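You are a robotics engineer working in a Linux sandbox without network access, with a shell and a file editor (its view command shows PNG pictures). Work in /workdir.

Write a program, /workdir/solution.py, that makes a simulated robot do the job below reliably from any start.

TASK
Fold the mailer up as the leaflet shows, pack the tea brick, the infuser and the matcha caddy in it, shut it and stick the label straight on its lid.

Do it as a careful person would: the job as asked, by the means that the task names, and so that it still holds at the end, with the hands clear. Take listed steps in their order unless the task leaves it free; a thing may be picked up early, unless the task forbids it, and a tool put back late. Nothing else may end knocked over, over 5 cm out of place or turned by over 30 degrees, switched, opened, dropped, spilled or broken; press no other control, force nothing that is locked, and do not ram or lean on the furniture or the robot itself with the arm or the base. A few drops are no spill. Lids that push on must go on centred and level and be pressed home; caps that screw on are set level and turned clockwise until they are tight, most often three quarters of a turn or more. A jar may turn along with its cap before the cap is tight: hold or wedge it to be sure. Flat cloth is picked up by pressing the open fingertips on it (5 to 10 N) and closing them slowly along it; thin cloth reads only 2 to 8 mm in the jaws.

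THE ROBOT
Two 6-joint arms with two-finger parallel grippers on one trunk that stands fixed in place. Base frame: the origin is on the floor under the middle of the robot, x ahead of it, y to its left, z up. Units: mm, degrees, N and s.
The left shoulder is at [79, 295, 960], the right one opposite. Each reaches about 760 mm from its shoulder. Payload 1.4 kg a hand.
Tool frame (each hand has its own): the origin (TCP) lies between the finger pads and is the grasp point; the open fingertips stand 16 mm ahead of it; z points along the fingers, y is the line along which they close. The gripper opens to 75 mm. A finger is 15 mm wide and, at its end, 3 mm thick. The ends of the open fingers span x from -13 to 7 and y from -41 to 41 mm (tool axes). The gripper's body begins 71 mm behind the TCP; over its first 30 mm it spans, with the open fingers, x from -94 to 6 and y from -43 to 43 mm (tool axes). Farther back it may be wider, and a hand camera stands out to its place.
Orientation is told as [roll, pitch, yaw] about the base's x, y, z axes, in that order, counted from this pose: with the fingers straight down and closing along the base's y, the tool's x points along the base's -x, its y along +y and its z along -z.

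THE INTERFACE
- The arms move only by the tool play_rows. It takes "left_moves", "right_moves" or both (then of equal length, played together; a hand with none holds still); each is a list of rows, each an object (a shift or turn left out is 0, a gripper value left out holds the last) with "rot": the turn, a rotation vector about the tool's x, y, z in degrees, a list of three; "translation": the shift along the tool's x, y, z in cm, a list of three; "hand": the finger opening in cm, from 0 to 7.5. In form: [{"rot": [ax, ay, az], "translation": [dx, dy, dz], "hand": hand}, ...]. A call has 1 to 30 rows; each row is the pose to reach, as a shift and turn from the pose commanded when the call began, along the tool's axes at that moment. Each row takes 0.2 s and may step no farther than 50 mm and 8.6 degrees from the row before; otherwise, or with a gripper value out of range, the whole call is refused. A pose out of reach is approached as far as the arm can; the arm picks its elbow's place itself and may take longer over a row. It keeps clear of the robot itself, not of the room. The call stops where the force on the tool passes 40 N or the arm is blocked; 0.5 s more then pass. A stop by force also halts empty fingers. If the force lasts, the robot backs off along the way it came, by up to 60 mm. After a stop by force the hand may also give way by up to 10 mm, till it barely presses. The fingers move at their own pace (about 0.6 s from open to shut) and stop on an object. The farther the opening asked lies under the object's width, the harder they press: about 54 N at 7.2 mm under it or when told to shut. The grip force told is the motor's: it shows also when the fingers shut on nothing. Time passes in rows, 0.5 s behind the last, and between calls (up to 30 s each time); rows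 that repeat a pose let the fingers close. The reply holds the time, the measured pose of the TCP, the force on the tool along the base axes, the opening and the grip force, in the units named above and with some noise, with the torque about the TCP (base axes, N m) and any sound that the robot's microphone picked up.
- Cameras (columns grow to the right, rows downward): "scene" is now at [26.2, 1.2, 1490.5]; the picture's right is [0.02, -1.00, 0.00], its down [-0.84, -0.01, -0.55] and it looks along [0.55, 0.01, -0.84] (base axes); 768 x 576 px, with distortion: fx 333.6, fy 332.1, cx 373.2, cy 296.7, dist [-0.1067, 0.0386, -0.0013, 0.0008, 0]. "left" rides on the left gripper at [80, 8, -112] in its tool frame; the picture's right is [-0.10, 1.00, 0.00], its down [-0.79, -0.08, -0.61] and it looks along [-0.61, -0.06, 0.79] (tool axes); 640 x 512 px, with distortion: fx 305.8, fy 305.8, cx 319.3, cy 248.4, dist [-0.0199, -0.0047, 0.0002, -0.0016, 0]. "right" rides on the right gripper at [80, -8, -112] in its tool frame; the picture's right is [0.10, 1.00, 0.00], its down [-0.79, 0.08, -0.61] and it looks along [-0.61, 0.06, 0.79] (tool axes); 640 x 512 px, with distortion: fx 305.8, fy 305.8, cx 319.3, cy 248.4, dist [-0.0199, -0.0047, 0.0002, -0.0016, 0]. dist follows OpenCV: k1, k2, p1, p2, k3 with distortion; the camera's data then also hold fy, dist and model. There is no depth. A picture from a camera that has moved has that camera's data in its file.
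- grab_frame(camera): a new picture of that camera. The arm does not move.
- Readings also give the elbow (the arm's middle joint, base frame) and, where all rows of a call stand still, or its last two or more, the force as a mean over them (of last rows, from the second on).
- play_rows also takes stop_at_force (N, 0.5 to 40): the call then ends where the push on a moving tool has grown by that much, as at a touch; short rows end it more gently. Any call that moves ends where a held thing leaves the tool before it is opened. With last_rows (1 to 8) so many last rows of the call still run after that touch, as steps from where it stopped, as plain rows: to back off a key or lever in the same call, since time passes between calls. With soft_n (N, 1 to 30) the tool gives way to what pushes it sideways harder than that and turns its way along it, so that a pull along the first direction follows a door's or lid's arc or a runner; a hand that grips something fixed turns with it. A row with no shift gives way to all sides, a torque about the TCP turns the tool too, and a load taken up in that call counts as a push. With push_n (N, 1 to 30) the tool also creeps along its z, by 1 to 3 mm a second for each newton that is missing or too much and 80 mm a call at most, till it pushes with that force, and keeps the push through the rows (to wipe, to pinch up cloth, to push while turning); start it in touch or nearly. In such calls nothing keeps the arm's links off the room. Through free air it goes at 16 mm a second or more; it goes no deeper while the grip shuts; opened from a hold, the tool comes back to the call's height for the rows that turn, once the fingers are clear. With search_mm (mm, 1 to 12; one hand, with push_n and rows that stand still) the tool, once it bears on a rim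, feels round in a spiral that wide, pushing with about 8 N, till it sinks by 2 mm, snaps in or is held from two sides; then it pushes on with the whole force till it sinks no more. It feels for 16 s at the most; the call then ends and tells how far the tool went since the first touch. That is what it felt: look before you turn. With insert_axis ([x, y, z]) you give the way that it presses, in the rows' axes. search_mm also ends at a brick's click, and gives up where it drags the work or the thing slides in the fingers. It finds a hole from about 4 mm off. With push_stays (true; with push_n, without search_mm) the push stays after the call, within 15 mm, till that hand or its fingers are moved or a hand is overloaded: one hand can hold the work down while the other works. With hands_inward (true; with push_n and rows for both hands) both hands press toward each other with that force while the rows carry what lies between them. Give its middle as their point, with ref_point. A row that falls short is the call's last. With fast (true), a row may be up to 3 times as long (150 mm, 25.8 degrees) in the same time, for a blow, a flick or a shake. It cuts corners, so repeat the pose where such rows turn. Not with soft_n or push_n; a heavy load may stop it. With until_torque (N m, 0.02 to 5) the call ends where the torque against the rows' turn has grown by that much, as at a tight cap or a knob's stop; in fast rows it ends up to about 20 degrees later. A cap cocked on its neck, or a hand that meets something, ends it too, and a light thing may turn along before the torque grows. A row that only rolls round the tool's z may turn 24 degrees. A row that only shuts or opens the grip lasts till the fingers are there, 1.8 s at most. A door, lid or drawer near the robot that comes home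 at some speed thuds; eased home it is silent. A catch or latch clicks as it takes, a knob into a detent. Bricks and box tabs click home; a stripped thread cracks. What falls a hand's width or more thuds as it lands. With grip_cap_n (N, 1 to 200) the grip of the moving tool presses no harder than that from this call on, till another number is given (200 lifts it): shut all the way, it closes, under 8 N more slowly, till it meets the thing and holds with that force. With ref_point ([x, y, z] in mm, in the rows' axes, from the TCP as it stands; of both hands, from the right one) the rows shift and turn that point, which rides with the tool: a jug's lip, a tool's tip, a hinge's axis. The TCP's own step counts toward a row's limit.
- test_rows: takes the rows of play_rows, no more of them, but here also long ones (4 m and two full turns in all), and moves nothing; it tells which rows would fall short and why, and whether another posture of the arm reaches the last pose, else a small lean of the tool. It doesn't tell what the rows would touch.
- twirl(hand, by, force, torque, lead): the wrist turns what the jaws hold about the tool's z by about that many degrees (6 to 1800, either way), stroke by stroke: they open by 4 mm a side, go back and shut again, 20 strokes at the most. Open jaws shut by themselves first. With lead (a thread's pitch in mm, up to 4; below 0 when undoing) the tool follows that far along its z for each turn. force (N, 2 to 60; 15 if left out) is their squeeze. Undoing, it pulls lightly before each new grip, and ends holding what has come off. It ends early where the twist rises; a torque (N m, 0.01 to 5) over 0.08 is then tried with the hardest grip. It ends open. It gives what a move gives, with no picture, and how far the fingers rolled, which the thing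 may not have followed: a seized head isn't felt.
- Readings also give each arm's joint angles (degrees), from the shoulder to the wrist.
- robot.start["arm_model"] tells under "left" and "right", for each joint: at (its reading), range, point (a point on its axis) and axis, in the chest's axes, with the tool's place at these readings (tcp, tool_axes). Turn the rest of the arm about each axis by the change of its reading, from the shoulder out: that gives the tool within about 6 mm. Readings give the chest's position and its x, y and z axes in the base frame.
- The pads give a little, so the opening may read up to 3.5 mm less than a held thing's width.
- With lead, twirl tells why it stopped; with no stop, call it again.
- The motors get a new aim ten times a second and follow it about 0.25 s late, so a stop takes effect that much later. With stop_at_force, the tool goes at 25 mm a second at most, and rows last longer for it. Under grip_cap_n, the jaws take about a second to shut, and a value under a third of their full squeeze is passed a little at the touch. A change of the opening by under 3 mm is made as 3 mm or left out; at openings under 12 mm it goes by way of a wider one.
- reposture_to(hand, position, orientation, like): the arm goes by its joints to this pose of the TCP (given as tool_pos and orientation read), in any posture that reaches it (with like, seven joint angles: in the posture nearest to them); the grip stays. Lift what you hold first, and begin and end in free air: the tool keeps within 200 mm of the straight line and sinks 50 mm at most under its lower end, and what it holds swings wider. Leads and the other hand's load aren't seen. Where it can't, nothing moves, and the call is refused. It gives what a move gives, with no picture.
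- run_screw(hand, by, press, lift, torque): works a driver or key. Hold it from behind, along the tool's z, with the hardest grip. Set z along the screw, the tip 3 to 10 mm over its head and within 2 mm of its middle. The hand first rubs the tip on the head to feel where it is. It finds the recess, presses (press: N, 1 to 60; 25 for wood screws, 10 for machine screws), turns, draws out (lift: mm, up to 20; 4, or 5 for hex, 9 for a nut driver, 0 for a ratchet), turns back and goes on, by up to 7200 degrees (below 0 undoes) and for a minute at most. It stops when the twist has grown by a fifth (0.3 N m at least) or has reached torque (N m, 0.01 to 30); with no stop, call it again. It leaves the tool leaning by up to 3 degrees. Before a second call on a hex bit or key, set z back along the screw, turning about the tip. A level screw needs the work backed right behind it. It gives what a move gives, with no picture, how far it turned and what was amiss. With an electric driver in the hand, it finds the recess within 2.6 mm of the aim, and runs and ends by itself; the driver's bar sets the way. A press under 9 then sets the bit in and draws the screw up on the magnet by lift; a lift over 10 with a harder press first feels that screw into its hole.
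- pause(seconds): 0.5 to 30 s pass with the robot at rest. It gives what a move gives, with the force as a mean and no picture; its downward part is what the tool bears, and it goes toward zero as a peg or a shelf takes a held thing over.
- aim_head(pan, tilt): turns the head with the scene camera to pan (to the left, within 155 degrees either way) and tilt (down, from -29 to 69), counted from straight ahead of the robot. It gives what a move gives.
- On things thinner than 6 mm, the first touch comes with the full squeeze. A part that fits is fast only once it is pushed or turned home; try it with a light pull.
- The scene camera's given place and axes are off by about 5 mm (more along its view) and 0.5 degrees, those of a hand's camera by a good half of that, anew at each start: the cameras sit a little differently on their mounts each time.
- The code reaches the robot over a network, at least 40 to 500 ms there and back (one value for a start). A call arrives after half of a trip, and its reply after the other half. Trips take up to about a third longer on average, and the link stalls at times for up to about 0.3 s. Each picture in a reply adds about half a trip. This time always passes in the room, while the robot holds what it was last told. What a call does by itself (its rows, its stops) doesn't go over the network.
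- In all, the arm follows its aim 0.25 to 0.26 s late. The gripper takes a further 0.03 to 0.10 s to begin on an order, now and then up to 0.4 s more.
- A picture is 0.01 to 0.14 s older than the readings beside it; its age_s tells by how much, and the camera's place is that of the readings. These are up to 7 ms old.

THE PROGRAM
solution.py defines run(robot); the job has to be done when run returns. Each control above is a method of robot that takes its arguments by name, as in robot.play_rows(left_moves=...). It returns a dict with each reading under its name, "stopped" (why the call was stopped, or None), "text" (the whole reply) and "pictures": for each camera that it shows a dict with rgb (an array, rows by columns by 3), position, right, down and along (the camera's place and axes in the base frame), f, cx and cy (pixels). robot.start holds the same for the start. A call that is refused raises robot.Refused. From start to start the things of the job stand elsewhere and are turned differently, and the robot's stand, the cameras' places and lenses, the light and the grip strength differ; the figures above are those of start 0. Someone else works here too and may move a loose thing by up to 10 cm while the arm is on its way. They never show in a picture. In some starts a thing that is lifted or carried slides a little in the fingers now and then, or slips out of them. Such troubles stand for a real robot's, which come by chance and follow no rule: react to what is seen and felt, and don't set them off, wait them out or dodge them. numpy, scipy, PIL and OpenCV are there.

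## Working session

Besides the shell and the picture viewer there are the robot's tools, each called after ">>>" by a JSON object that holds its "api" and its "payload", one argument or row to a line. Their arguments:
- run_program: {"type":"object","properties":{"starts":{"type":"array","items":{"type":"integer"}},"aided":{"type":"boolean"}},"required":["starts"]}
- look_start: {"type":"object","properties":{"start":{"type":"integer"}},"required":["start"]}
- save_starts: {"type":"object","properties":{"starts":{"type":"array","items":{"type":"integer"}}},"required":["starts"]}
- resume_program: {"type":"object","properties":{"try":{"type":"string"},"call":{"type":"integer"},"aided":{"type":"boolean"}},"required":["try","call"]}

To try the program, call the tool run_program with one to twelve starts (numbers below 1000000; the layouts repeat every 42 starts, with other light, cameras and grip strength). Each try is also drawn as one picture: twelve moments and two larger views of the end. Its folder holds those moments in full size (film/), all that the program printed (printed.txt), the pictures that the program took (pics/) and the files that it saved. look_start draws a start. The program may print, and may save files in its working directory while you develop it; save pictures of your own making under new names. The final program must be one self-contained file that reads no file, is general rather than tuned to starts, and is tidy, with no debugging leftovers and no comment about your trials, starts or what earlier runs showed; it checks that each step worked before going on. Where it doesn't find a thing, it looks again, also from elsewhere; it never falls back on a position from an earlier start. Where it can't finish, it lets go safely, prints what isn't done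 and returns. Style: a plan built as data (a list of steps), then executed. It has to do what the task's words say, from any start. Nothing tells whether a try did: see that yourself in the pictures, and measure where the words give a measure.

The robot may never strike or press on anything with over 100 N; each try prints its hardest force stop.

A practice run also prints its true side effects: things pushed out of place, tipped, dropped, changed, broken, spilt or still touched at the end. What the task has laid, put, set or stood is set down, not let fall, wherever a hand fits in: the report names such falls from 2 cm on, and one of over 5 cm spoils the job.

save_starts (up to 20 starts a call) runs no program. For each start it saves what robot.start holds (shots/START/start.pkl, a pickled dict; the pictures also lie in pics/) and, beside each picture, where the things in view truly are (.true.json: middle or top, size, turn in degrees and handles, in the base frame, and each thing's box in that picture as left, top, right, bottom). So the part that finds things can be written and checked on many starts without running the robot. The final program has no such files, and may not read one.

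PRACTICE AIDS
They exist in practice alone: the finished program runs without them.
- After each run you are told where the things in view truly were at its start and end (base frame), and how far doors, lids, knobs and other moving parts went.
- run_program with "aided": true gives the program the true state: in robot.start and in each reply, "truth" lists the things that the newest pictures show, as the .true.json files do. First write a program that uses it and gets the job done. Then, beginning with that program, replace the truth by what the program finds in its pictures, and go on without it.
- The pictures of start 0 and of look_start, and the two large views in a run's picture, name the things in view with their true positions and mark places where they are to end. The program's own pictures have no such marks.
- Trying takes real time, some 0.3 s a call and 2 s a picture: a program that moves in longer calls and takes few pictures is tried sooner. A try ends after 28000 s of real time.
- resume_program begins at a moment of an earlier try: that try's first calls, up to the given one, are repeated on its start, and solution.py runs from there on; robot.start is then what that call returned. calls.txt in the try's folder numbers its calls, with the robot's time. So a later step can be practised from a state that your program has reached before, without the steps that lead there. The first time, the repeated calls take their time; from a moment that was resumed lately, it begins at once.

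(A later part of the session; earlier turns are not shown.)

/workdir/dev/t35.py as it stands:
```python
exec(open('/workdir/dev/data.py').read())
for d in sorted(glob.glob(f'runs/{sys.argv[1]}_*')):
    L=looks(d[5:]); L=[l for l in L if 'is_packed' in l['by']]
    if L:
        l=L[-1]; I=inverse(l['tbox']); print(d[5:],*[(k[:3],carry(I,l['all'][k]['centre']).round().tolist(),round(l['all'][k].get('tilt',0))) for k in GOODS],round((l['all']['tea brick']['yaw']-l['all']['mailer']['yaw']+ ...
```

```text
truly, at the end (base frame, mm): mailer middle [401.0, 22.0, 741.0], turned -91.0 degrees; label middle [400.0, 1.0, 796.0], turned -90.0 degrees; mailer left wall top middle [402.0, 113.0, 797.0], turned to 80.6 degrees (shut 90.0, open 0.0); mailer right wall top middle [400.0, -68.0, 797.0], turned to 81.2 degrees (shut 90.0, open 0.0); mailer left outer wall middle [402.0, 116.0, 769.0], turned to 89.6 degrees (shut 90.0, open 0.0); mailer left inner wall middle [402.0, 109.0, 771.0], turned to 98.6 degrees (shut 90.0, open 0.0); mailer right outer wall middle [400.0, -71.0, 769.0], turned to 89.6 degrees (shut 90.0, open 0.0); mailer right inner wall middle [400.0, -64.0, 771.0], turned to 98.0 degrees (shut 90.0, open 0.0); label feeder middle [513.0, -269.0, 777.0], turned -89.0 degrees; mailer lid middle [402.0, 22.0, 794.0], turned to 91.5 degrees (shut 90.0, open 0.0); mailer front wall middle [345.0, 23.0, 769.0], turned to 89.4 degrees (shut 90.0, open 0.0); mailer back wall middle [456.0, 22.0, 769.0], turned to 91.0 degrees (shut 90.0, open 0.0); order tray middle [488.0, 423.0, 744.0], turned 68.0 degrees
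truly, parts that move: mailer right front ear turns from 90 (shut) to 0 (open) degrees: -0 at the start, -3.4 to 154.9 on the way, 89.5 at the end; mailer left front ear turns from 90 (shut) to 0 (open) degrees: -0 at the start, -3.4 to 153.8 on the way, 89.5 at the end; mailer front wall turns from 90 (shut) to 0 (open) degrees: 0 at the start, 0 to 136.7 on the way, 89.4 at the end; mailer right outer wall turns from 90 (shut) to 0 (open) degrees: -0 at the start, -0.1 to 90.1 on the way, 89.6 at the end; mailer right wall top turns from 90 (shut) to 0 (open) degrees: 0 at the start, 0 to 98.4 on the way, 81.2 at the end; mailer left inner wall turns from 90 (shut) to 0 (open) degrees: 0 at the start, 0 to 111.7 on the way, 98.6 at the end; mailer right inner wall turns from 90 (shut) to 0 (open) degrees: 0 at the start, 0 to 108.3 on the way, 98 at the end; mailer left wall top turns from 90 (shut) to 0 (open) degrees: 0 at the start, 0 to 98.2 on the way, 80.6 at the end

start 97: the program ran to its end; ended at 706 s after 362 calls; force stops 0; side effects: none; picture: runs/113_start97/film.png
truly, at the start (base frame, mm): mailer middle [327.0, 62.0, 741.0], turned -103.0 degrees; tea brick middle [436.0, 382.0, 755.0], turned -100.0 degrees; mailer inside top [331.0, 61.0, 743.0], turned -103.0 degrees; infuser middle [518.0, 365.0, 757.0], turned -104.0 degrees; matcha caddy middle [361.0, 410.0, 757.0], turned -104.0 degrees; label middle [423.0, -315.0, 815.0], turned -72.0 degrees; mailer right outer wall middle [300.0, -56.0, 741.0], turned to -0.0 degrees (shut 90.0, open 0.0); mailer right front ear middle [222.0, -31.0, 741.0], turned to -0.0 degrees (shut 90.0, open 0.0); mailer right wall top middle [293.0, -86.0, 741.0], turned to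 0.0 degrees (shut 90.0, open 0.0); mailer front wall middle [246.0, 80.0, 741.0], turned to 0.0 degrees (shut 90.0, open 0.0); mailer right inner wall middle [286.0, -116.0, 741.0], turned to 0.0 degrees (shut 90.0, open 0.0); mailer right back ear middle [381.0, -68.0, 741.0], turned to 0.0 degrees (shut 90.0, open 0.0); mailer back wall middle [408.0, 43.0, 741.0], turned to -0.0 degrees (shut 90.0, open 0.0); mailer left front ear middle [273.0, 191.0, 741.0], turned to -0.0 degrees (shut 90.0, open 0.0); mailer left outer wall middle [354.0, 180.0, 741.0], turned to -0.0 degrees (shut 90.0, open 0.0); mailer right lid wing middle [465.0, -75.0, 741.0], turned to 0.0 degrees (shut 90.0, open 0.0)
truly, at the end (base frame, mm): mailer middle [382.0, 29.0, 741.0], turned -90.0 degrees; label middle [380.0, 5.0, 796.0], turned -89.0 degrees; mailer left wall top middle [381.0, 119.0, 797.0], turned to 82.2 degrees (shut 90.0, open 0.0); mailer right wall top middle [382.0, -61.0, 797.0], turned to 81.2 degrees (shut 90.0, open 0.0); mailer left outer wall middle [381.0, 123.0, 769.0], turned to 89.5 degrees (shut 90.0, open 0.0); mailer right outer wall middle [382.0, -64.0, 769.0], turned to 89.6 degrees (shut 90.0, open 0.0); mailer left inner wall middle [381.0, 115.0, 770.0], turned to 97.0 degrees (shut 90.0, open 0.0); mailer right inner wall middle [382.0, -57.0, 771.0], turned to 98.0 degrees (shut 90.0, open 0.0); label feeder middle [461.0, -302.0, 777.0], turned -72.0 degrees; order tray middle [443.0, 384.0, 744.0], turned -104.0 degrees; mailer lid middle [382.0, 29.0, 794.0], turned to 91.4 degrees (shut 90.0, open 0.0); mailer back wall middle [437.0, 29.0, 769.0], turned to 91.0 degrees (shut 90.0, open 0.0); mailer tuck flap middle [329.0, 29.0, 768.0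], turned to 88.1 degrees (shut 90.0, open 0.0); mailer front wall middle [326.0, 29.0, 769.0], turned to 89.4 degrees (shut 90.0, open 0.0); mailer leaflet middle [787.0, 69.0, 873.0], turned -87.0 degrees
truly, parts that move: mailer right outer wall turns from 90 (shut) to 0 (open) degrees: -0 at the start, -0.1 to 90.3 on the way, 89.6 at the end; mailer right front ear turns from 90 (shut) to 0 (open) degrees: -0 at the start, -3 to 154.2 on the way, 89.5 at the end; mailer right wall top turns from 90 (shut) to 0 (open) degrees: 0 at the start, 0 to 98.5 on the way, 81.2 at the end; mailer front wall turns from 90 (shut) to 0 (open) degrees: 0 at the start, 0 to 136.4 on the way, 89.4 at the end; mailer right inner wall turns from 90 (shut) to 0 (open) degrees: 0 at the start, 0 to 110.1 on the way, 98 at the end; mailer right back ear turns from 90 (shut) to 0 (open) degrees: 0 at the start, -73.3 to 157.3 on the way, 89.5 at the end; mailer back wall turns from 90 (shut) to 0 (open) degrees: -0 at the start, -0.7 to 160.9 on the way, 91 at the end; mailer left front ear turns from 90 (shut) to 0 (open) degrees: -0 at the start, -3 to 153.7 on the way, 89.5 at the end

start 99: the program ran to its end; ended at 860 s after 401 calls; force stops 0; side effects: none; picture: runs/113_start99/film.png
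truly, at the start (base frame, mm): mailer middle [384.0, 51.0, 741.0], turned -93.0 degrees; tea brick middle [495.0, 401.0, 755.0], turned -124.0 degrees; mailer inside top [388.0, 51.0, 743.0], turned -93.0 degrees; infuser middle [563.0, 353.0, 757.0], turned -128.0 degrees; matcha caddy middle [437.0, 457.0, 757.0], turned -128.0 degrees; label middle [409.0, -243.0, 815.0], turned -110.0 degrees; mailer front wall middle [302.0, 55.0, 741.0], turned to 0.0 degrees (shut 90.0, open 0.0); mailer right front ear middle [297.0, -59.0, 741.0], turned to -0.0 degrees (shut 90.0, open 0.0); mailer right outer wall middle [378.0, -70.0, 741.0], turned to -0.0 degrees (shut 90.0, open 0.0); mailer right wall top middle [377.0, -100.0, 741.0], turned to 0.0 degrees (shut 90.0, open 0.0); mailer right inner wall middle [375.0, -131.0, 741.0], turned to 0.0 degrees (shut 90.0, open 0.0); mailer left front ear middle [308.0, 169.0, 741.0], turned to -0.0 degrees (shut 90.0, open 0.0); mailer back wall middle [467.0, 47.0, 741.0], turned to -0.0 degrees (shut 90.0, open 0.0); mailer right back ear middle [460.0, -67.0, 741.0], turned to 0.0 degrees (shut 90.0, open 0.0); mailer left outer wall middle [390.0, 172.0, 741.0], turned to -0.0 degrees (shut 90.0, open 0.0); mailer left wall top middle [392.0, 203.0, 741.0], turned to 0.0 degrees (shut 90.0, open 0.0)
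truly, at the end (base frame, mm): mailer middle [390.0, 22.0, 741.0], turned -91.0 degrees; label middle [389.0, 2.0, 796.0], turned -90.0 degrees; label feeder middle [446.0, -257.0, 777.0], turned -110.0 degrees; mailer left wall top middle [390.0, 112.0, 797.0], turned to 80.3 degrees (shut 90.0, open 0.0); mailer right wall top middle [389.0, -68.0, 797.0], turned to 80.0 degrees (shut 90.0, open 0.0); mailer left outer wall middle [391.0, 116.0, 769.0], turned to 89.6 degrees (shut 90.0, open 0.0); mailer right outer wall middle [389.0, -71.0, 769.0], turned to 89.6 degrees (shut 90.0, open 0.0); mailer left inner wall middle [390.0, 108.0, 771.0], turned to 98.8 degrees (shut 90.0, open 0.0); mailer right inner wall middle [389.0, -64.0, 771.0], turned to 99.1 degrees (shut 90.0, open 0.0); mailer lid middle [390.0, 22.0, 794.0], turned to 91.4 degrees (shut 90.0, open 0.0); mailer back wall middle [445.0, 21.0, 769.0], turned to 91.0 degrees (shut 90.0, open 0.0); mailer front wall middle [334.0, 23.0, 769.0], turned to 89.4 degrees (shut 90.0, open 0.0); order tray middle [501.0, 401.0, 744.0], turned -128.0 degrees
truly, parts that move: mailer front wall turns from 90 (shut) to 0 (open) degrees: 0 at the start, 0 to 137 on the way, 89.4 at the end; mailer right front ear turns from 90 (shut) to 0 (open) degrees: -0 at the start, -4.7 to 153.8 on the way, 89.5 at the end; mailer right outer wall turns from 90 (shut) to 0 (open) degrees: -0 at the start, -0.1 to 90.3 on the way, 89.6 at the end; mailer right wall top turns from 90 (shut) to 0 (open) degrees: 0 at the start, 0 to 98.4 on the way, 80 at the end; mailer right inner wall turns from 90 (shut) to 0 (open) degrees: 0 at the start, 0 to 112.5 on the way, 99.1 at the end; mailer left front ear turns from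 90 (shut) to 0 (open) degrees: -0 at the start, -4.7 to 153.7 on the way, 89.5 at the end; mailer back wall turns from 90 (shut) to 0 (open) degrees: -0 at the start, -0.7 to 160.9 on the way, 91 at the end; mailer right back ear turns from 90 (shut) to 0 (open) degrees: 0 at the start, -73.4 to 156.7 on the way, 89.5 at the end

start 101: the program ran to its end; ended at 728 s after 373 calls; force stops 0; side effects: none; picture: runs/113_start101/film.png
truly, at the start (base frame, mm): mailer middle [326.0, -70.0, 741.0], turned -83.0 degrees; tea brick middle [425.0, 303.0, 755.0], turned -94.0 degrees; mailer inside top [330.0, -69.0, 743.0], turned -83.0 degrees; infuser middle [508.0, 295.0, 757.0], turned -98.0 degrees; matcha caddy middle [347.0, 324.0, 757.0], turned -98.0 degrees; label middle [407.0, -410.0, 815.0], turned -82.0 degrees; mailer front wall middle [244.0, -80.0, 741.0], turned to 0.0 degrees (shut 90.0, open 0.0); mailer right outer wall middle [340.0, -190.0, 741.0], turned to -0.0 degrees (shut 90.0, open 0.0); mailer back wall middle [409.0, -60.0, 741.0], turned to -0.0 degrees (shut 90.0, open 0.0); mailer right front ear middle [258.0, -193.0, 741.0], turned to -0.0 degrees (shut 90.0, open 0.0); mailer right wall top middle [344.0, -221.0, 741.0], turned to 0.0 degrees (shut 90.0, open 0.0); mailer right back ear middle [420.0, -174.0, 741.0], turned to 0.0 degrees (shut 90.0, open 0.0); mailer right inner wall middle [347.0, -251.0, 741.0], turned to 0.0 degrees (shut 90.0, open 0.0); mailer left outer wall middle [312.0, 50.0, 741.0], turned to -0.0 degrees (shut 90.0, open 0.0); mailer left front ear middle [231.0, 34.0, 741.0], turned to -0.0 degrees (shut 90.0, open 0.0); mailer left back ear middle [394.0, 53.0,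 741.0], turned to 0.0 degrees (shut 90.0, open 0.0)
truly, at the end (base frame, mm): mailer middle [402.0, 4.0, 741.0], turned -90.0 degrees; label middle [403.0, -23.0, 796.0], turned -90.0 degrees; mailer left wall top middle [402.0, 94.0, 797.0], turned to 81.2 degrees (shut 90.0, open 0.0); mailer right wall top middle [403.0, -86.0, 797.0], turned to 80.9 degrees (shut 90.0, open 0.0); mailer left outer wall middle [402.0, 98.0, 769.0], turned to 89.6 degrees (shut 90.0, open 0.0); mailer right outer wall middle [403.0, -89.0, 769.0], turned to 89.6 degrees (shut 90.0, open 0.0); mailer left inner wall middle [402.0, 90.0, 771.0], turned to 98.0 degrees (shut 90.0, open 0.0); mailer right inner wall middle [403.0, -82.0, 771.0], turned to 98.3 degrees (shut 90.0, open 0.0); order tray middle [431.0, 306.0, 744.0], turned -98.0 degrees; mailer lid middle [403.0, 4.0, 794.0], turned to 91.4 degrees (shut 90.0, open 0.0); label feeder middle [447.0, -404.0, 777.0], turned -82.0 degrees; mailer front wall middle [346.0, 4.0, 769.0], turned to 89.3 degrees (shut 90.0, open 0.0); mailer back wall middle [457.0, 4.0, 769.0], turned to 91.0 degrees (shut 90.0, open 0.0); mailer leaflet middle [752.0, -57.0, 873.0], turned -94.0 degrees
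truly, parts that move: mailer front wall turns from 90 (shut) to 0 (open) degrees: 0 at the start, 0 to 140 on the way, 89.3 at the end; mailer right outer wall turns from 90 (shut) to 0 (open) degrees: -0 at the start, -0.1 to 90.1 on the way, 89.6 at the end; mailer back wall turns from 90 (shut) to 0 (open) degrees: -0 at the start, -0.6 to 160.9 on the way, 91 at the end; mailer right front ear turns from 90 (shut) to 0 (open) degrees: -0 at the start, -10.8 to 154.4 on the way, 89.5 at the end; mailer right wall top turns from 90 (shut) to 0 (open) degrees: 0 at the start, 0 to 98.3 on the way, 80.9 at the end; mailer right back ear turns from 90 (shut) to 0 (open) degrees: 0 at the start, -73.4 to 157.8 on the way, 89.5 at the end; mailer right inner wall turns from 90 (shut) to 0 (open) degrees: 0 at the start, 0 to 108.7 on the way, 98.3 at the end; mailer left outer wall turns from 90 (shut) to 0 (open) degrees: -0 at the start, -0 to 90.1 on the way, 89.6 at the end

start 103: the program ran to its end; ended at 771 s after 367 calls; force stops 0; side effects: none; picture: runs/113_start103/film.png
truly, at the start (base frame, mm): mailer middle [311.0, -13.0, 741.0], turned -94.0 degrees; tea brick middle [368.0, 274.0, 755.0], turned -89.0 degrees; mailer inside top [315.0, -13.0, 743.0], turned -94.0 degrees; infuser middle [451.0, 273.0, 757.0], turned -93.0 degrees; matcha caddy middle [289.0, 287.0, 757.0], turned -93.0 degrees; label middle [376.0, -376.0, 815.0], turned -117.0 degrees; order tray middle [374.0, 277.0, 744.0], turned -93.0 degrees; mailer left inner wall middle [324.0, 169.0, 741.0], turned to 0.0 degrees (shut 90.0, open 0.0); mailer left wall top middle [322.0, 138.0, 741.0], turned to 0.0 degrees (shut 90.0, open 0.0); mailer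 left outer wall middle [319.0, 108.0, 741.0], turned to -0.0 degrees (shut 90.0, open 0.0); mailer front wall middle [229.0, -8.0, 741.0], turned to 0.0 degrees (shut 90.0, open 0.0); mailer right front ear middle [222.0, -122.0, 741.0], turned to -0.0 degrees (shut 90.0, open 0.0); mailer left front ear middle [238.0, 106.0, 741.0], turned to -0.0 degrees (shut 90.0, open 0.0); mailer right outer wall middle [303.0, -134.0, 741.0], turned to -0.0 degrees (shut 90.0, open 0.0); mailer right wall top middle [301.0, -165.0, 741.0], turned to 0.0 degrees (shut 90.0, open 0.0); mailer left back ear middle [401.0, 95.0, 741.0], turned to 0.0 degrees (shut 90.0, open 0.0)
truly, at the end (base frame, mm): mailer middle [391.0, 20.0, 741.0], turned -90.0 degrees; label middle [391.0, 0.0, 796.0], turned -90.0 degrees; mailer left wall top middle [391.0, 110.0, 797.0], turned to 80.6 degrees (shut 90.0, open 0.0); mailer right wall top middle [391.0, -71.0, 797.0], turned to 81.1 degrees (shut 90.0, open 0.0); order tray middle [374.0, 277.0, 744.0], turned -93.0 degrees; mailer left outer wall middle [391.0, 113.0, 769.0], turned to 89.6 degrees (shut 90.0, open 0.0); mailer right outer wall middle [391.0, -74.0, 769.0], turned to 89.6 degrees (shut 90.0, open 0.0); mailer left inner wall middle [391.0, 106.0, 771.0], turned to 98.5 degrees (shut 90.0, open 0.0); mailer right inner wall middle [391.0, -67.0, 771.0], turned to 98.1 degrees (shut 90.0, open 0.0); mailer lid middle [391.0, 19.0, 794.0], turned to 91.4 degrees (shut 90.0, open 0.0); label feeder middle [412.0, -394.0, 777.0], turned -117.0 degrees; mailer back wall middle [446.0, 19.0, 769.0], turned to 91.0 degrees (shut 90.0, open 0.0); mailer front wall middle [335.0, 20.0, 769.0], turned to 89.3 degrees (shut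 90.0, open 0.0); mailer leaflet middle [733.0, -87.0, 873.0], turned -83.0 degrees
truly, parts that move: mailer left inner wall turns from 90 (shut) to 0 (open) degrees: 0 at the start, 0 to 111 on the way, 98.5 at the end; mailer left wall top turns from 90 (shut) to 0 (open) degrees: 0 at the start, 0 to 98.2 on the way, 80.6 at the end; mailer left outer wall turns from 90 (shut) to 0 (open) degrees: -0 at the start, -0 to 90 on the way, 89.6 at the end; mailer front wall turns from 90 (shut) to 0 (open) degrees: 0 at the start, 0 to 136.2 on the way, 89.3 at the end; mailer right front ear turns from 90 (shut) to 0 (open) degrees: -0 at the start, -3.5 to 153.9 on the way, 89.5 at the end; mailer left front ear turns from 90 (shut) to 0 (open) degrees: -0 at the start, -3.5 to 153.6 on the way, 89.5 at the end; mailer right outer wall turns from 90 (shut) to 0 (open) degrees: -0 at the start, -0.1 to 90.1 on the way, 89.6 at the end; mailer right wall top turns from 90 (shut) to 0 (open) degrees: 0 at the start, 0 to 98.4 on the way, 81.1 at the end

start 65: the program ran to its end; ended at 714 s after 360 calls; force stops 0; side effects: none; picture: runs/113_start65/film.png
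truly, at the start (base frame, mm): mailer middle [347.0, -49.0, 741.0], turned -108.0 degrees; tea brick middle [455.0, 288.0, 755.0], turned -71.0 degrees; mailer inside top [351.0, -50.0, 743.0], turned -108.0 degrees; infuser middle [535.0, 313.0, 757.0], turned -75.0 degrees; matcha caddy middle [376.0, 276.0, 757.0], turned -75.0 degrees; label middle [348.0, -356.0, 815.0], turned -93.0 degrees; mailer right outer wall middle [310.0, -164.0, 741.0], turned to -0.0 degrees (shut 90.0, open 0.0); mailer front wall middle [269.0, -23.0, 741.0], turned to 0.0 degrees (shut 90.0, open 0.0); mailer right front ear middle [234.0, -132.0, 741.0], turned to -0.0 degrees (shut 90.0, open 0.0); mailer right wall top middle [300.0, -193.0, 741.0], turned to 0.0 degrees (shut 90.0, open 0.0); mailer left inner wall middle [404.0, 124.0, 741.0], turned to 0.0 degrees (shut 90.0, open 0.0); mailer back wall middle [426.0, -74.0, 741.0], turned to -0.0 degrees (shut 90.0, open 0.0); mailer right back ear middle [390.0, -183.0, 741.0], turned to 0.0 degrees (shut 90.0, open 0.0); mailer left front ear middle [305.0, 85.0, 741.0], turned to -0.0 degrees (shut 90.0, open 0.0); mailer left wall top middle [394.0, 96.0, 741.0], turned to 0.0 degrees (shut 90.0, open 0.0); mailer right inner wall middle [291.0, -222.0, 741.0], turned to 0.0 degrees (shut 90.0, open 0.0)
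truly, at the end (base frame, mm): mailer middle [396.0, -14.0, 741.0], turned -90.0 degrees; label middle [398.0, -36.0, 796.0], turned -90.0 degrees; mailer left wall top middle [397.0, 77.0, 797.0], turned to 81.8 degrees (shut 90.0, open 0.0); mailer right wall top middle [396.0, -104.0, 797.0], turned to 80.2 degrees (shut 90.0, open 0.0); mailer left outer wall middle [397.0, 80.0, 769.0], turned to 89.5 degrees (shut 90.0, open 0.0); mailer left inner wall middle [397.0, 73.0, 770.0], turned to 97.4 degrees (shut 90.0, open 0.0); mailer right outer wall middle [396.0, -107.0, 769.0], turned to 89.6 degrees (shut 90.0, open 0.0); mailer right inner wall middle [396.0, -100.0, 771.0], turned to 99.0 degrees (shut 90.0, open 0.0); label feeder middle [388.0, -358.0, 777.0], turned -93.0 degrees; order tray middle [459.0, 293.0, 744.0], turned -75.0 degrees; mailer lid middle [397.0, -14.0, 794.0], turned to 91.4 degrees (shut 90.0, open 0.0); mailer back wall middle [451.0, -14.0, 769.0], turned to 91.0 degrees (shut 90.0, open 0.0); mailer tuck flap middle [344.0, -13.0, 768.0], turned to 88.1 degrees (shut 90.0, open 0.0); mailer front wall middle [341.0, -13.0, 769.0], turned to 89.4 degrees (shut 90.0, open 0.0); mailer leaflet middle [807.0, -5.0, 873.0], turned -87.0 degrees
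truly, parts that move: mailer right outer wall turns from 90 (shut) to 0 (open) degrees: -0 at the start, -0.1 to 90.3 on the way, 89.6 at the end; mailer front wall turns from 90 (shut) to 0 (open) degrees: 0 at the start, 0 to 136.9 on the way, 89.4 at the end; mailer right front ear turns from 90 (shut) to 0 (open) degrees: -0 at the start, -4 to 154.6 on the way, 89.5 at the end; mailer right wall top turns from 90 (shut) to 0 (open) degrees: 0 at the start, 0 to 98.3 on the way, 80.2 at the end; mailer left inner wall turns from 90 (shut) to 0 (open) degrees: 0 at the start, 0 to 112.9 on the way, 97.4 at the end; mailer back wall turns from 90 (shut) to 0 (open) degrees: -0 at the start, -0.6 to 159.7 on the way, 91 at the end; mailer right back ear turns from 90 (shut) to 0 (open) degrees: 0 at the start, -69 to 156.5 on the way, 89.5 at the end; mailer left front ear turns from 90 (shut) to 0 (open) degrees: -0 at the start, -4.1 to 154.2 on the way, 89.5 at the end
```

```bash
cd /workdir; sh dev/q 113; python3 dev/t35.py 113; for d in runs/113_*; do echo $d $(sed -n '/\] t=.* tuck_in/,/press_lid/p' $d/log.txt | grep 'tuck_in l' | sed -n '3,8p' | grep -o ' l=[0-9]* t=[0-9]*' | tr -d '\n'); done
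```

```text
== runs/113_start101 [373]END 
== runs/113_start103 [367]END 
== runs/113_start65 [360]END 
== runs/113_start84 [75]prise_front [394]END 
== runs/113_start86 
  [64]prise_front ! stopped in row 12 (left hand): the held thing left the tool; the commanded pose is now t

  [206]pack ! stopped in row 3 (left hand): the held thing left the tool; the commanded pose is now th
[227]pack [382]press_lid [421]END 
== runs/113_start88 
  [64]prise_front ! stopped in row 29 (left hand): the force on the tool passed its limit at 40 N (the readi
[386]END 
== runs/113_start89 [367]END 
== runs/113_start91 
  [87]crease_front ! stopped in row 2 (right hand): the force on the tool passed its limit at 40 N (the readi
[119]crease_front [422]END 
== runs/113_start93 [65]prise_front [377]END 
== runs/113_start95 
  [225]pack ! stopped in row 3 (left hand): the held thing left the tool; the commanded pose is now th
[246]pack [392]END 
== runs/113_start97 [362]END 
== runs/113_start99 [185]fold_side [401]END 
113_start101 ('tea', [-2.0, -45.0, 12.0], 0) ('inf', [-12.0, -1.0, 14.0], 0) ('mat', [21.0, 44.0, 14.0], 0) 0
113_start103 ('tea', [2.0, -46.0, 12.0], 0) ('inf', [-12.0, 1.0, 14.0], 0) ('mat', [20.0, 45.0, 14.0], 0) -1
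113_start65 ('tea', [-1.0, -45.0, 12.0], 0) ('inf', [-13.0, 0.0, 14.0], 0) ('mat', [19.0, 46.0, 14.0], 0) 0
113_start84 ('tea', [0.0, -45.0, 12.0], 0) ('inf', [-11.0, -1.0, 14.0], 0) ('mat', [18.0, 47.0, 14.0], 0) 0
113_start86 ('tea', [0.0, -44.0, 12.0], 0) ('inf', [-12.0, 2.0, 14.0], 0) ('mat', [20.0, 42.0, 14.0], 0) -1
113_start88 ('tea', [1.0, -46.0, 12.0], 0) ('inf', [-12.0, -1.0, 14.0], 0) ('mat', [21.0, 45.0, 14.0], 0) 0
113_start89 ('tea', [0.0, -46.0, 12.0], 0) ('inf', [-11.0, -2.0, 14.0], 0) ('mat', [18.0, 42.0, 14.0], 0) 0
113_start91 ('tea', [-1.0, -47.0, 12.0], 0) ('inf', [-12.0, -0.0, 14.0], 0) ('mat', [16.0, 45.0, 14.0], 0) -2
113_start93 ('tea', [1.0, -51.0, 12.0], 0) ('inf', [-11.0, -7.0, 14.0], 0) ('mat', [19.0, 42.0, 14.0], 0) 4
113_start95 ('tea', [0.0, -43.0, 12.0], 0) ('inf', [-12.0, 3.0, 14.0], 0) ('mat', [19.0, 44.0, 14.0], 0) 0
113_start97 ('tea', [-2.0, -47.0, 12.0], 0) ('inf', [-9.0, -2.0, 14.0], 0) ('mat', [17.0, 45.0, 14.0], 0) 1
113_start99 ('tea', [0.0, -45.0, 12.0], 0) ('inf', [-11.0, 0.0, 14.0], 0) ('mat', [19.0, 41.0, 14.0], 0) -1
runs/113_start101 l=61 t=106 l=68 t=108 l=76 t=106 l=73 t=100 l=85 t=94 l=85 t=94
runs/113_start103 l=58 t=107 l=66 t=109 l=75 t=107 l=72 t=100 l=85 t=94 l=85 t=94
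runs/113_start65 l=60 t=106 l=64 t=107 l=73 t=112 l=70 t=102 l=84 t=94 l=85 t=94
runs/113_start84 l=59 t=107 l=67 t=108 l=74 t=107 l=73 t=100 l=85 t=94 l=85 t=94
runs/113_start86 l=60 t=106 l=68 t=108 l=76 t=105 l=72 t=100 l=85 t=94 l=85 t=94
runs/113_start88 l=59 t=104 l=67 t=107 l=75 t=105 l=72 t=100 l=85 t=94 l=85 t=94
runs/113_start89 l=60 t=108 l=68 t=109 l=76 t=107 l=72 t=100 l=80 t=97 l=80 t=97
runs/113_start91 l=60 t=105 l=67 t=106 l=75 t=105 l=71 t=101 l=84 t=95 l=84 t=95
runs/113_start93 l=61 t=103 l=67 t=104 l=74 t=108 l=71 t=101 l=79 t=98 l=79 t=98
runs/113_start95 l=59 t=106 l=67 t=107 l=75 t=106 l=74 t=100 l=86 t=93 l=86 t=93
runs/113_start97 l=59 t=108 l=67 t=110 l=75 t=106 l=73 t=100 l=87 t=92 l=87 t=92
runs/113_start99 l=59 t=105 l=67 t=107 l=75 t=106 l=73 t=100 l=86 t=94 l=86 t=94
```

```bash
cd /workdir && sed -n '/^\[206\]/,/^\[227\]/p' runs/113_start86/log.txt | cut -c1-220; echo; sed -n '/press_lid/,$p' runs/113_start86/log.txt | cut -c1-200; echo; sed -n '/^\[225\]/,/^\[246\]/p' runs/113_start95/log.txt | cut -c1-220; grep press_lid runs/113_start86/trace.txt | cut -c1-200; for d in runs/113_*; do echo $d $(sed -n '/press_lid/,/stick_label/p' $d/log.txt | grep -o ' l=[0-9/]*'); done
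```

```text
[206] t=487 pack tea brick
  208 seek tea brick 0.95 d(-1,1,-2) at(101,303,15,18,0)
   NOTE 211 ['stopped in row 3 (left hand): the held thing left the tool; the commanded pose is now the measured one']
TROUBLE 213 [('pack', 'arm, tilt = job.hands["left"], pick_up(job, name)'), ('pick_up', 'job.rig.move({"left": [At(frame(36 * Z) @ grasp)]}, speed=80')]
     216 after l(101,301,52)d(0,0,0)F(0,-1,0)g37.0 r(-10,-198,126)d(0,0,0)F(0,0,0)g74.8 l=-15 lw=7 box(5,9,1)
Trouble trying to pack the tea brick: stopped in row 3 (left hand): the held thing left the tool; the commanded pose is now the measured one
  226 sight (95,97,97) (396,-7,0) d(-5,-9,-1) l=-14/-16 lw=8 lo=90 ro=90 
  227 seek tea brick -0.02 d(-143,-355,6) at(96,302,15,17,0)
[227] t=520 pack tea brick

[375] t=830 press_lid
  382 sight (100,90,81) (401,-8,-1) d(-2,-9,-1) l=86/92 t=96/88 lw=97 rw=94 lo=90 ro=90 
[382] t=846 press_lid
  389 sight (100,88,75) (400,-8,-1) d(-3,-9,-1) l=94/92 t=90? lw=97? rw=94? lo=91 ro=90 
[389] t=862 stick_label
  391 seek label 0.89 d(-2,1,0) at(119,-371,75,-8,0)
  398 seek label -0.04 d(-43,22,-41) at(139,-371,146,-8,50)
  400 sight (100,99) (400,-12,-1) d(-3,-13,-1) l=98/92 t=90? lw=97? rw=94? lo=88/90 ro=92/90 
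  420 sight (68,65,56) (397,-10,0) d(-2,-10,0) l=101/92 t=90? lw=97? rw=94? lo=90 ro=90 
  421 seek label 0.89 d(0,0,0) at(3,-20,56,0,2)
[421] t=936 END

[225] t=458 pack matcha caddy
  227 seek matcha caddy 0.89 d(2,-1,0) at(173,362,17,-23,0)
   NOTE 230 ['stopped in row 3 (left hand): the held thing left the tool; the commanded pose is now the measured one']
TROUBLE 232 [('pack', 'arm, tilt = job.hands["left"], pick_up(job, name)'), ('pick_up', 'job.rig.move({"left": [At(frame(36 * Z) @ grasp)]}, speed=80')]
     235 after l(177,361,49)d(0,0,0)F(-1,0,0)g46.3 r(-10,-199,127)d(0,0,0)F(0,0,1)g74.9 l=-15 box(3,-5,0)
Trouble trying to pack the matcha caddy: stopped in row 3 (left hand): the held thing left the tool; the commanded pose is now the measured one
  245 sight (78,96,92) (395,28,1) d(-3,6,0) l=-14 lw=8 lo=90 ro=90 
  246 seek matcha caddy 0.10 d(-111,-304,0) at(173,368,17,-29,0)
[246] t=482 pack matcha caddy
376 press_lid l(-32,4,56)d(-2,6,-2)P(0,0,-8)e3F(0,1,11)g0
377 press_lid l(-32,4,56)d(-2,6,-2)P(0,0,-8)e3F(0,2,11)g0
378 press_lid l(-42,27,113)d(0,-1,2)F(4,-4,0)g0
383 press_lid l(-35,6,55)d(-5,8,-2)P(0,0,-8)e3F(-1,1,13)g0
384 press_lid l(-35,6,55)d(-5,8,-2)P(0,0,-8)e3F(0,2,12)g0
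385 press_lid l(-42,26,111)d(0,-2,0)F(3,-3,-1)g0
runs/113_start101 l=96/92
runs/113_start103 l=95/92
runs/113_start65 l=90/92
runs/113_start84 l=98/92
runs/113_start86 l=86/92 l=94/92
runs/113_start88 l=91
runs/113_start89 l=90/92
runs/113_start91 l=92
runs/113_start93 l=92
runs/113_start95 l=97/92
runs/113_start97 l=96/92
runs/113_start99 l=93/92
```

```bash
cd /workdir && cat src/i_label.py; python3 -c "import pyflakes" 2>&1; ls dev | tr '\n' ' '
```

```text
# ---------------------------------------------------------------- the label

LID_TOP = 56.0
LABEL_SPOT = vec(0, -20, LID_TOP)
LABEL_PRESSES = [(14, 0), (-2, 0), (-17, 0), (-32, 0), (-34, -18), (-34, 18), (29, 18), (29, -18)]


def pinch(tilt, slant, roll=0):
    """Axes of the right hand with one finger above the other, pointing along x and down by the tilt."""
    return turn(Y * tilt) @ turn(Z * slant) @ np.column_stack([-Y, -Z, X]) @ turn(Z * roll)


def take_label(job):
    """Lifts the label's free end with the lower finger, pinches it and peels it off. Returns its slant in the fingers."""
    def under(way, x, z, opening):
        return At(label @ frame((x - 43, 0, z), pinch(*way)) @ frame((2, -opening / 2, 13)), opening)

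    def merit(way):
        room = job.hands["right"].room(under(way, 0, -5, 44), under(way, 32, 105, 0))
        return min(room, 8) - np.abs(vec(*way) - (45, 0, 0)).sum() / 15

    label = job.find("right", "label")
    way = max(itertools.product((40, 45, 50, 55, 60), (-15, -10, -5, 0, 5, 10), (0, 10, 20, 30)), key=merit)
    wide = 32 / cos(way[0]) / cos(way[2])
    job.rig.move({"right": [At(grip=wide)]})
    job.rig.swing("right", under(way, -22, 45, wide).pose)
    job.rig.move({"right": [under(way, -15, 15, wide), under(way, -5, -5, wide), under(way, 0, -3, wide)]}, speed=50)
    job.rig.move({"right": [under(way, 2, 20, wide)]}, speed=30)
    closing = [under(way, 2, 20, opening) for opening in np.linspace(wide, 13, 7)[1:]]
    job.rig.move({"right": [*closing, At(grip=0, rows=3)]}, speed=12)
    job.taken["right"] = under(way, 0, 3, 0).pose
    job.rig.move({"right": [under(way, 12, 55, 0), under(way, 32, 105, 0)]}, speed=40)
    require(seek_thing(job.rig.look("right"), "label", label, 5)[1] < 0.6, "the label has stayed on its feeder")
    return way[1]


def stick_label(job):
    """Sets the label's far end on the lid, rolls the rest down, holds it while the fingers slip off, and presses it all over."""
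    def lay(tilt, angle, up=0, back=0):
        tip = LABEL_SPOT + vec(40.5 - back - 74 * cos(angle), slant / 2, up + 74 * sin(angle))
        return At(job.box @ frame(tip, pinch(tilt, slant)) @ frame(-X))

    def over(*point, **more):
        return to(LABEL_SPOT + point, lean(10, 45, 0), **more)

    def press(u, v, force):
        return [over(u, v, 14), over(u, v, 0, speed=30), At(push=-force * Z, rows=3)]

    slant = take_label(job)
    job.sight(["left"])
    job.rig.move({"right": [lay(50, 54, 50), lay(50, 54, 8)]})
    job.rig.move({"right": [lay(50, 54, -1), lay(45, 35), lay(40, 12)]}, speed=30)
    del job.taken["right"]
    job.move("left", [over(30, 80, 74, grip=0), *press(26, 0, 4)])
    job.rig.move({"right": [At(grip=14)]})
    job.rig.move({"right": [lay(40, 10, 0, 30)]}, speed=30)
    job.rig.move({"right": [lay(45, 10, 40, 50), At(frame(-120 * Y) @ lay(60, 10, 70, 30).pose)]})
    job.move("left", [At(push=0), over(26, 0, 14)])
    for u, v in LABEL_PRESSES:
        job.move("left", [*press(u, v, 6), At(push=0), over(u, v, 14)])
    job.move("left", [over(-20, 50, 64)])


def is_labelled(job):
    job.inspect()
    place, score = seek_thing(job.rig.look("scene"), "label", job.box @ frame(LABEL_SPOT), 60)
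    return score > 0.5 and (np.abs(gap(place, job.box @ frame(LABEL_SPOT))) < (12, 25, 1, 1, 1, 6)).all()
Traceback (most recent call last):
  File "<string>", line 1, in <module>
    import pyflakes
ModuleNotFoundError: No module named 'pyflakes'
all.py base.py c1.py cal.py calfit.pkl cam.py data.py dbg.py dbg_old.py dlate.py dpack.py dry.py e.py e_resume110.py fake.py final_107.py fit.py kin.py l label_073.py lay.py lib0.py mk.sh model.py mont.py opt.py p.py q rebuild.py room.py rooms.pkl rooms.py rooms2.py rooms3.py s s1.py sub.py t1.py t10.py t11.py t12.py t13.py t14.py t15.py t16.py t17.py t18.py t19.py t2.py t20.py t21.py t22.py t23.py t24.py t25.py t26.py t27.py t28.py t29.py t3.py t30.py t31.py t32.py t33.py t34.py t35.py t36.py t37.py t38.py t39.py t4.py t40.py t41.py t42.py t43.py t5.py t50.py t51.py t52.py t6.py t7.py t8.py t9.py tk v1.py v2.py v3.py v4.py v5.py z.py 
```

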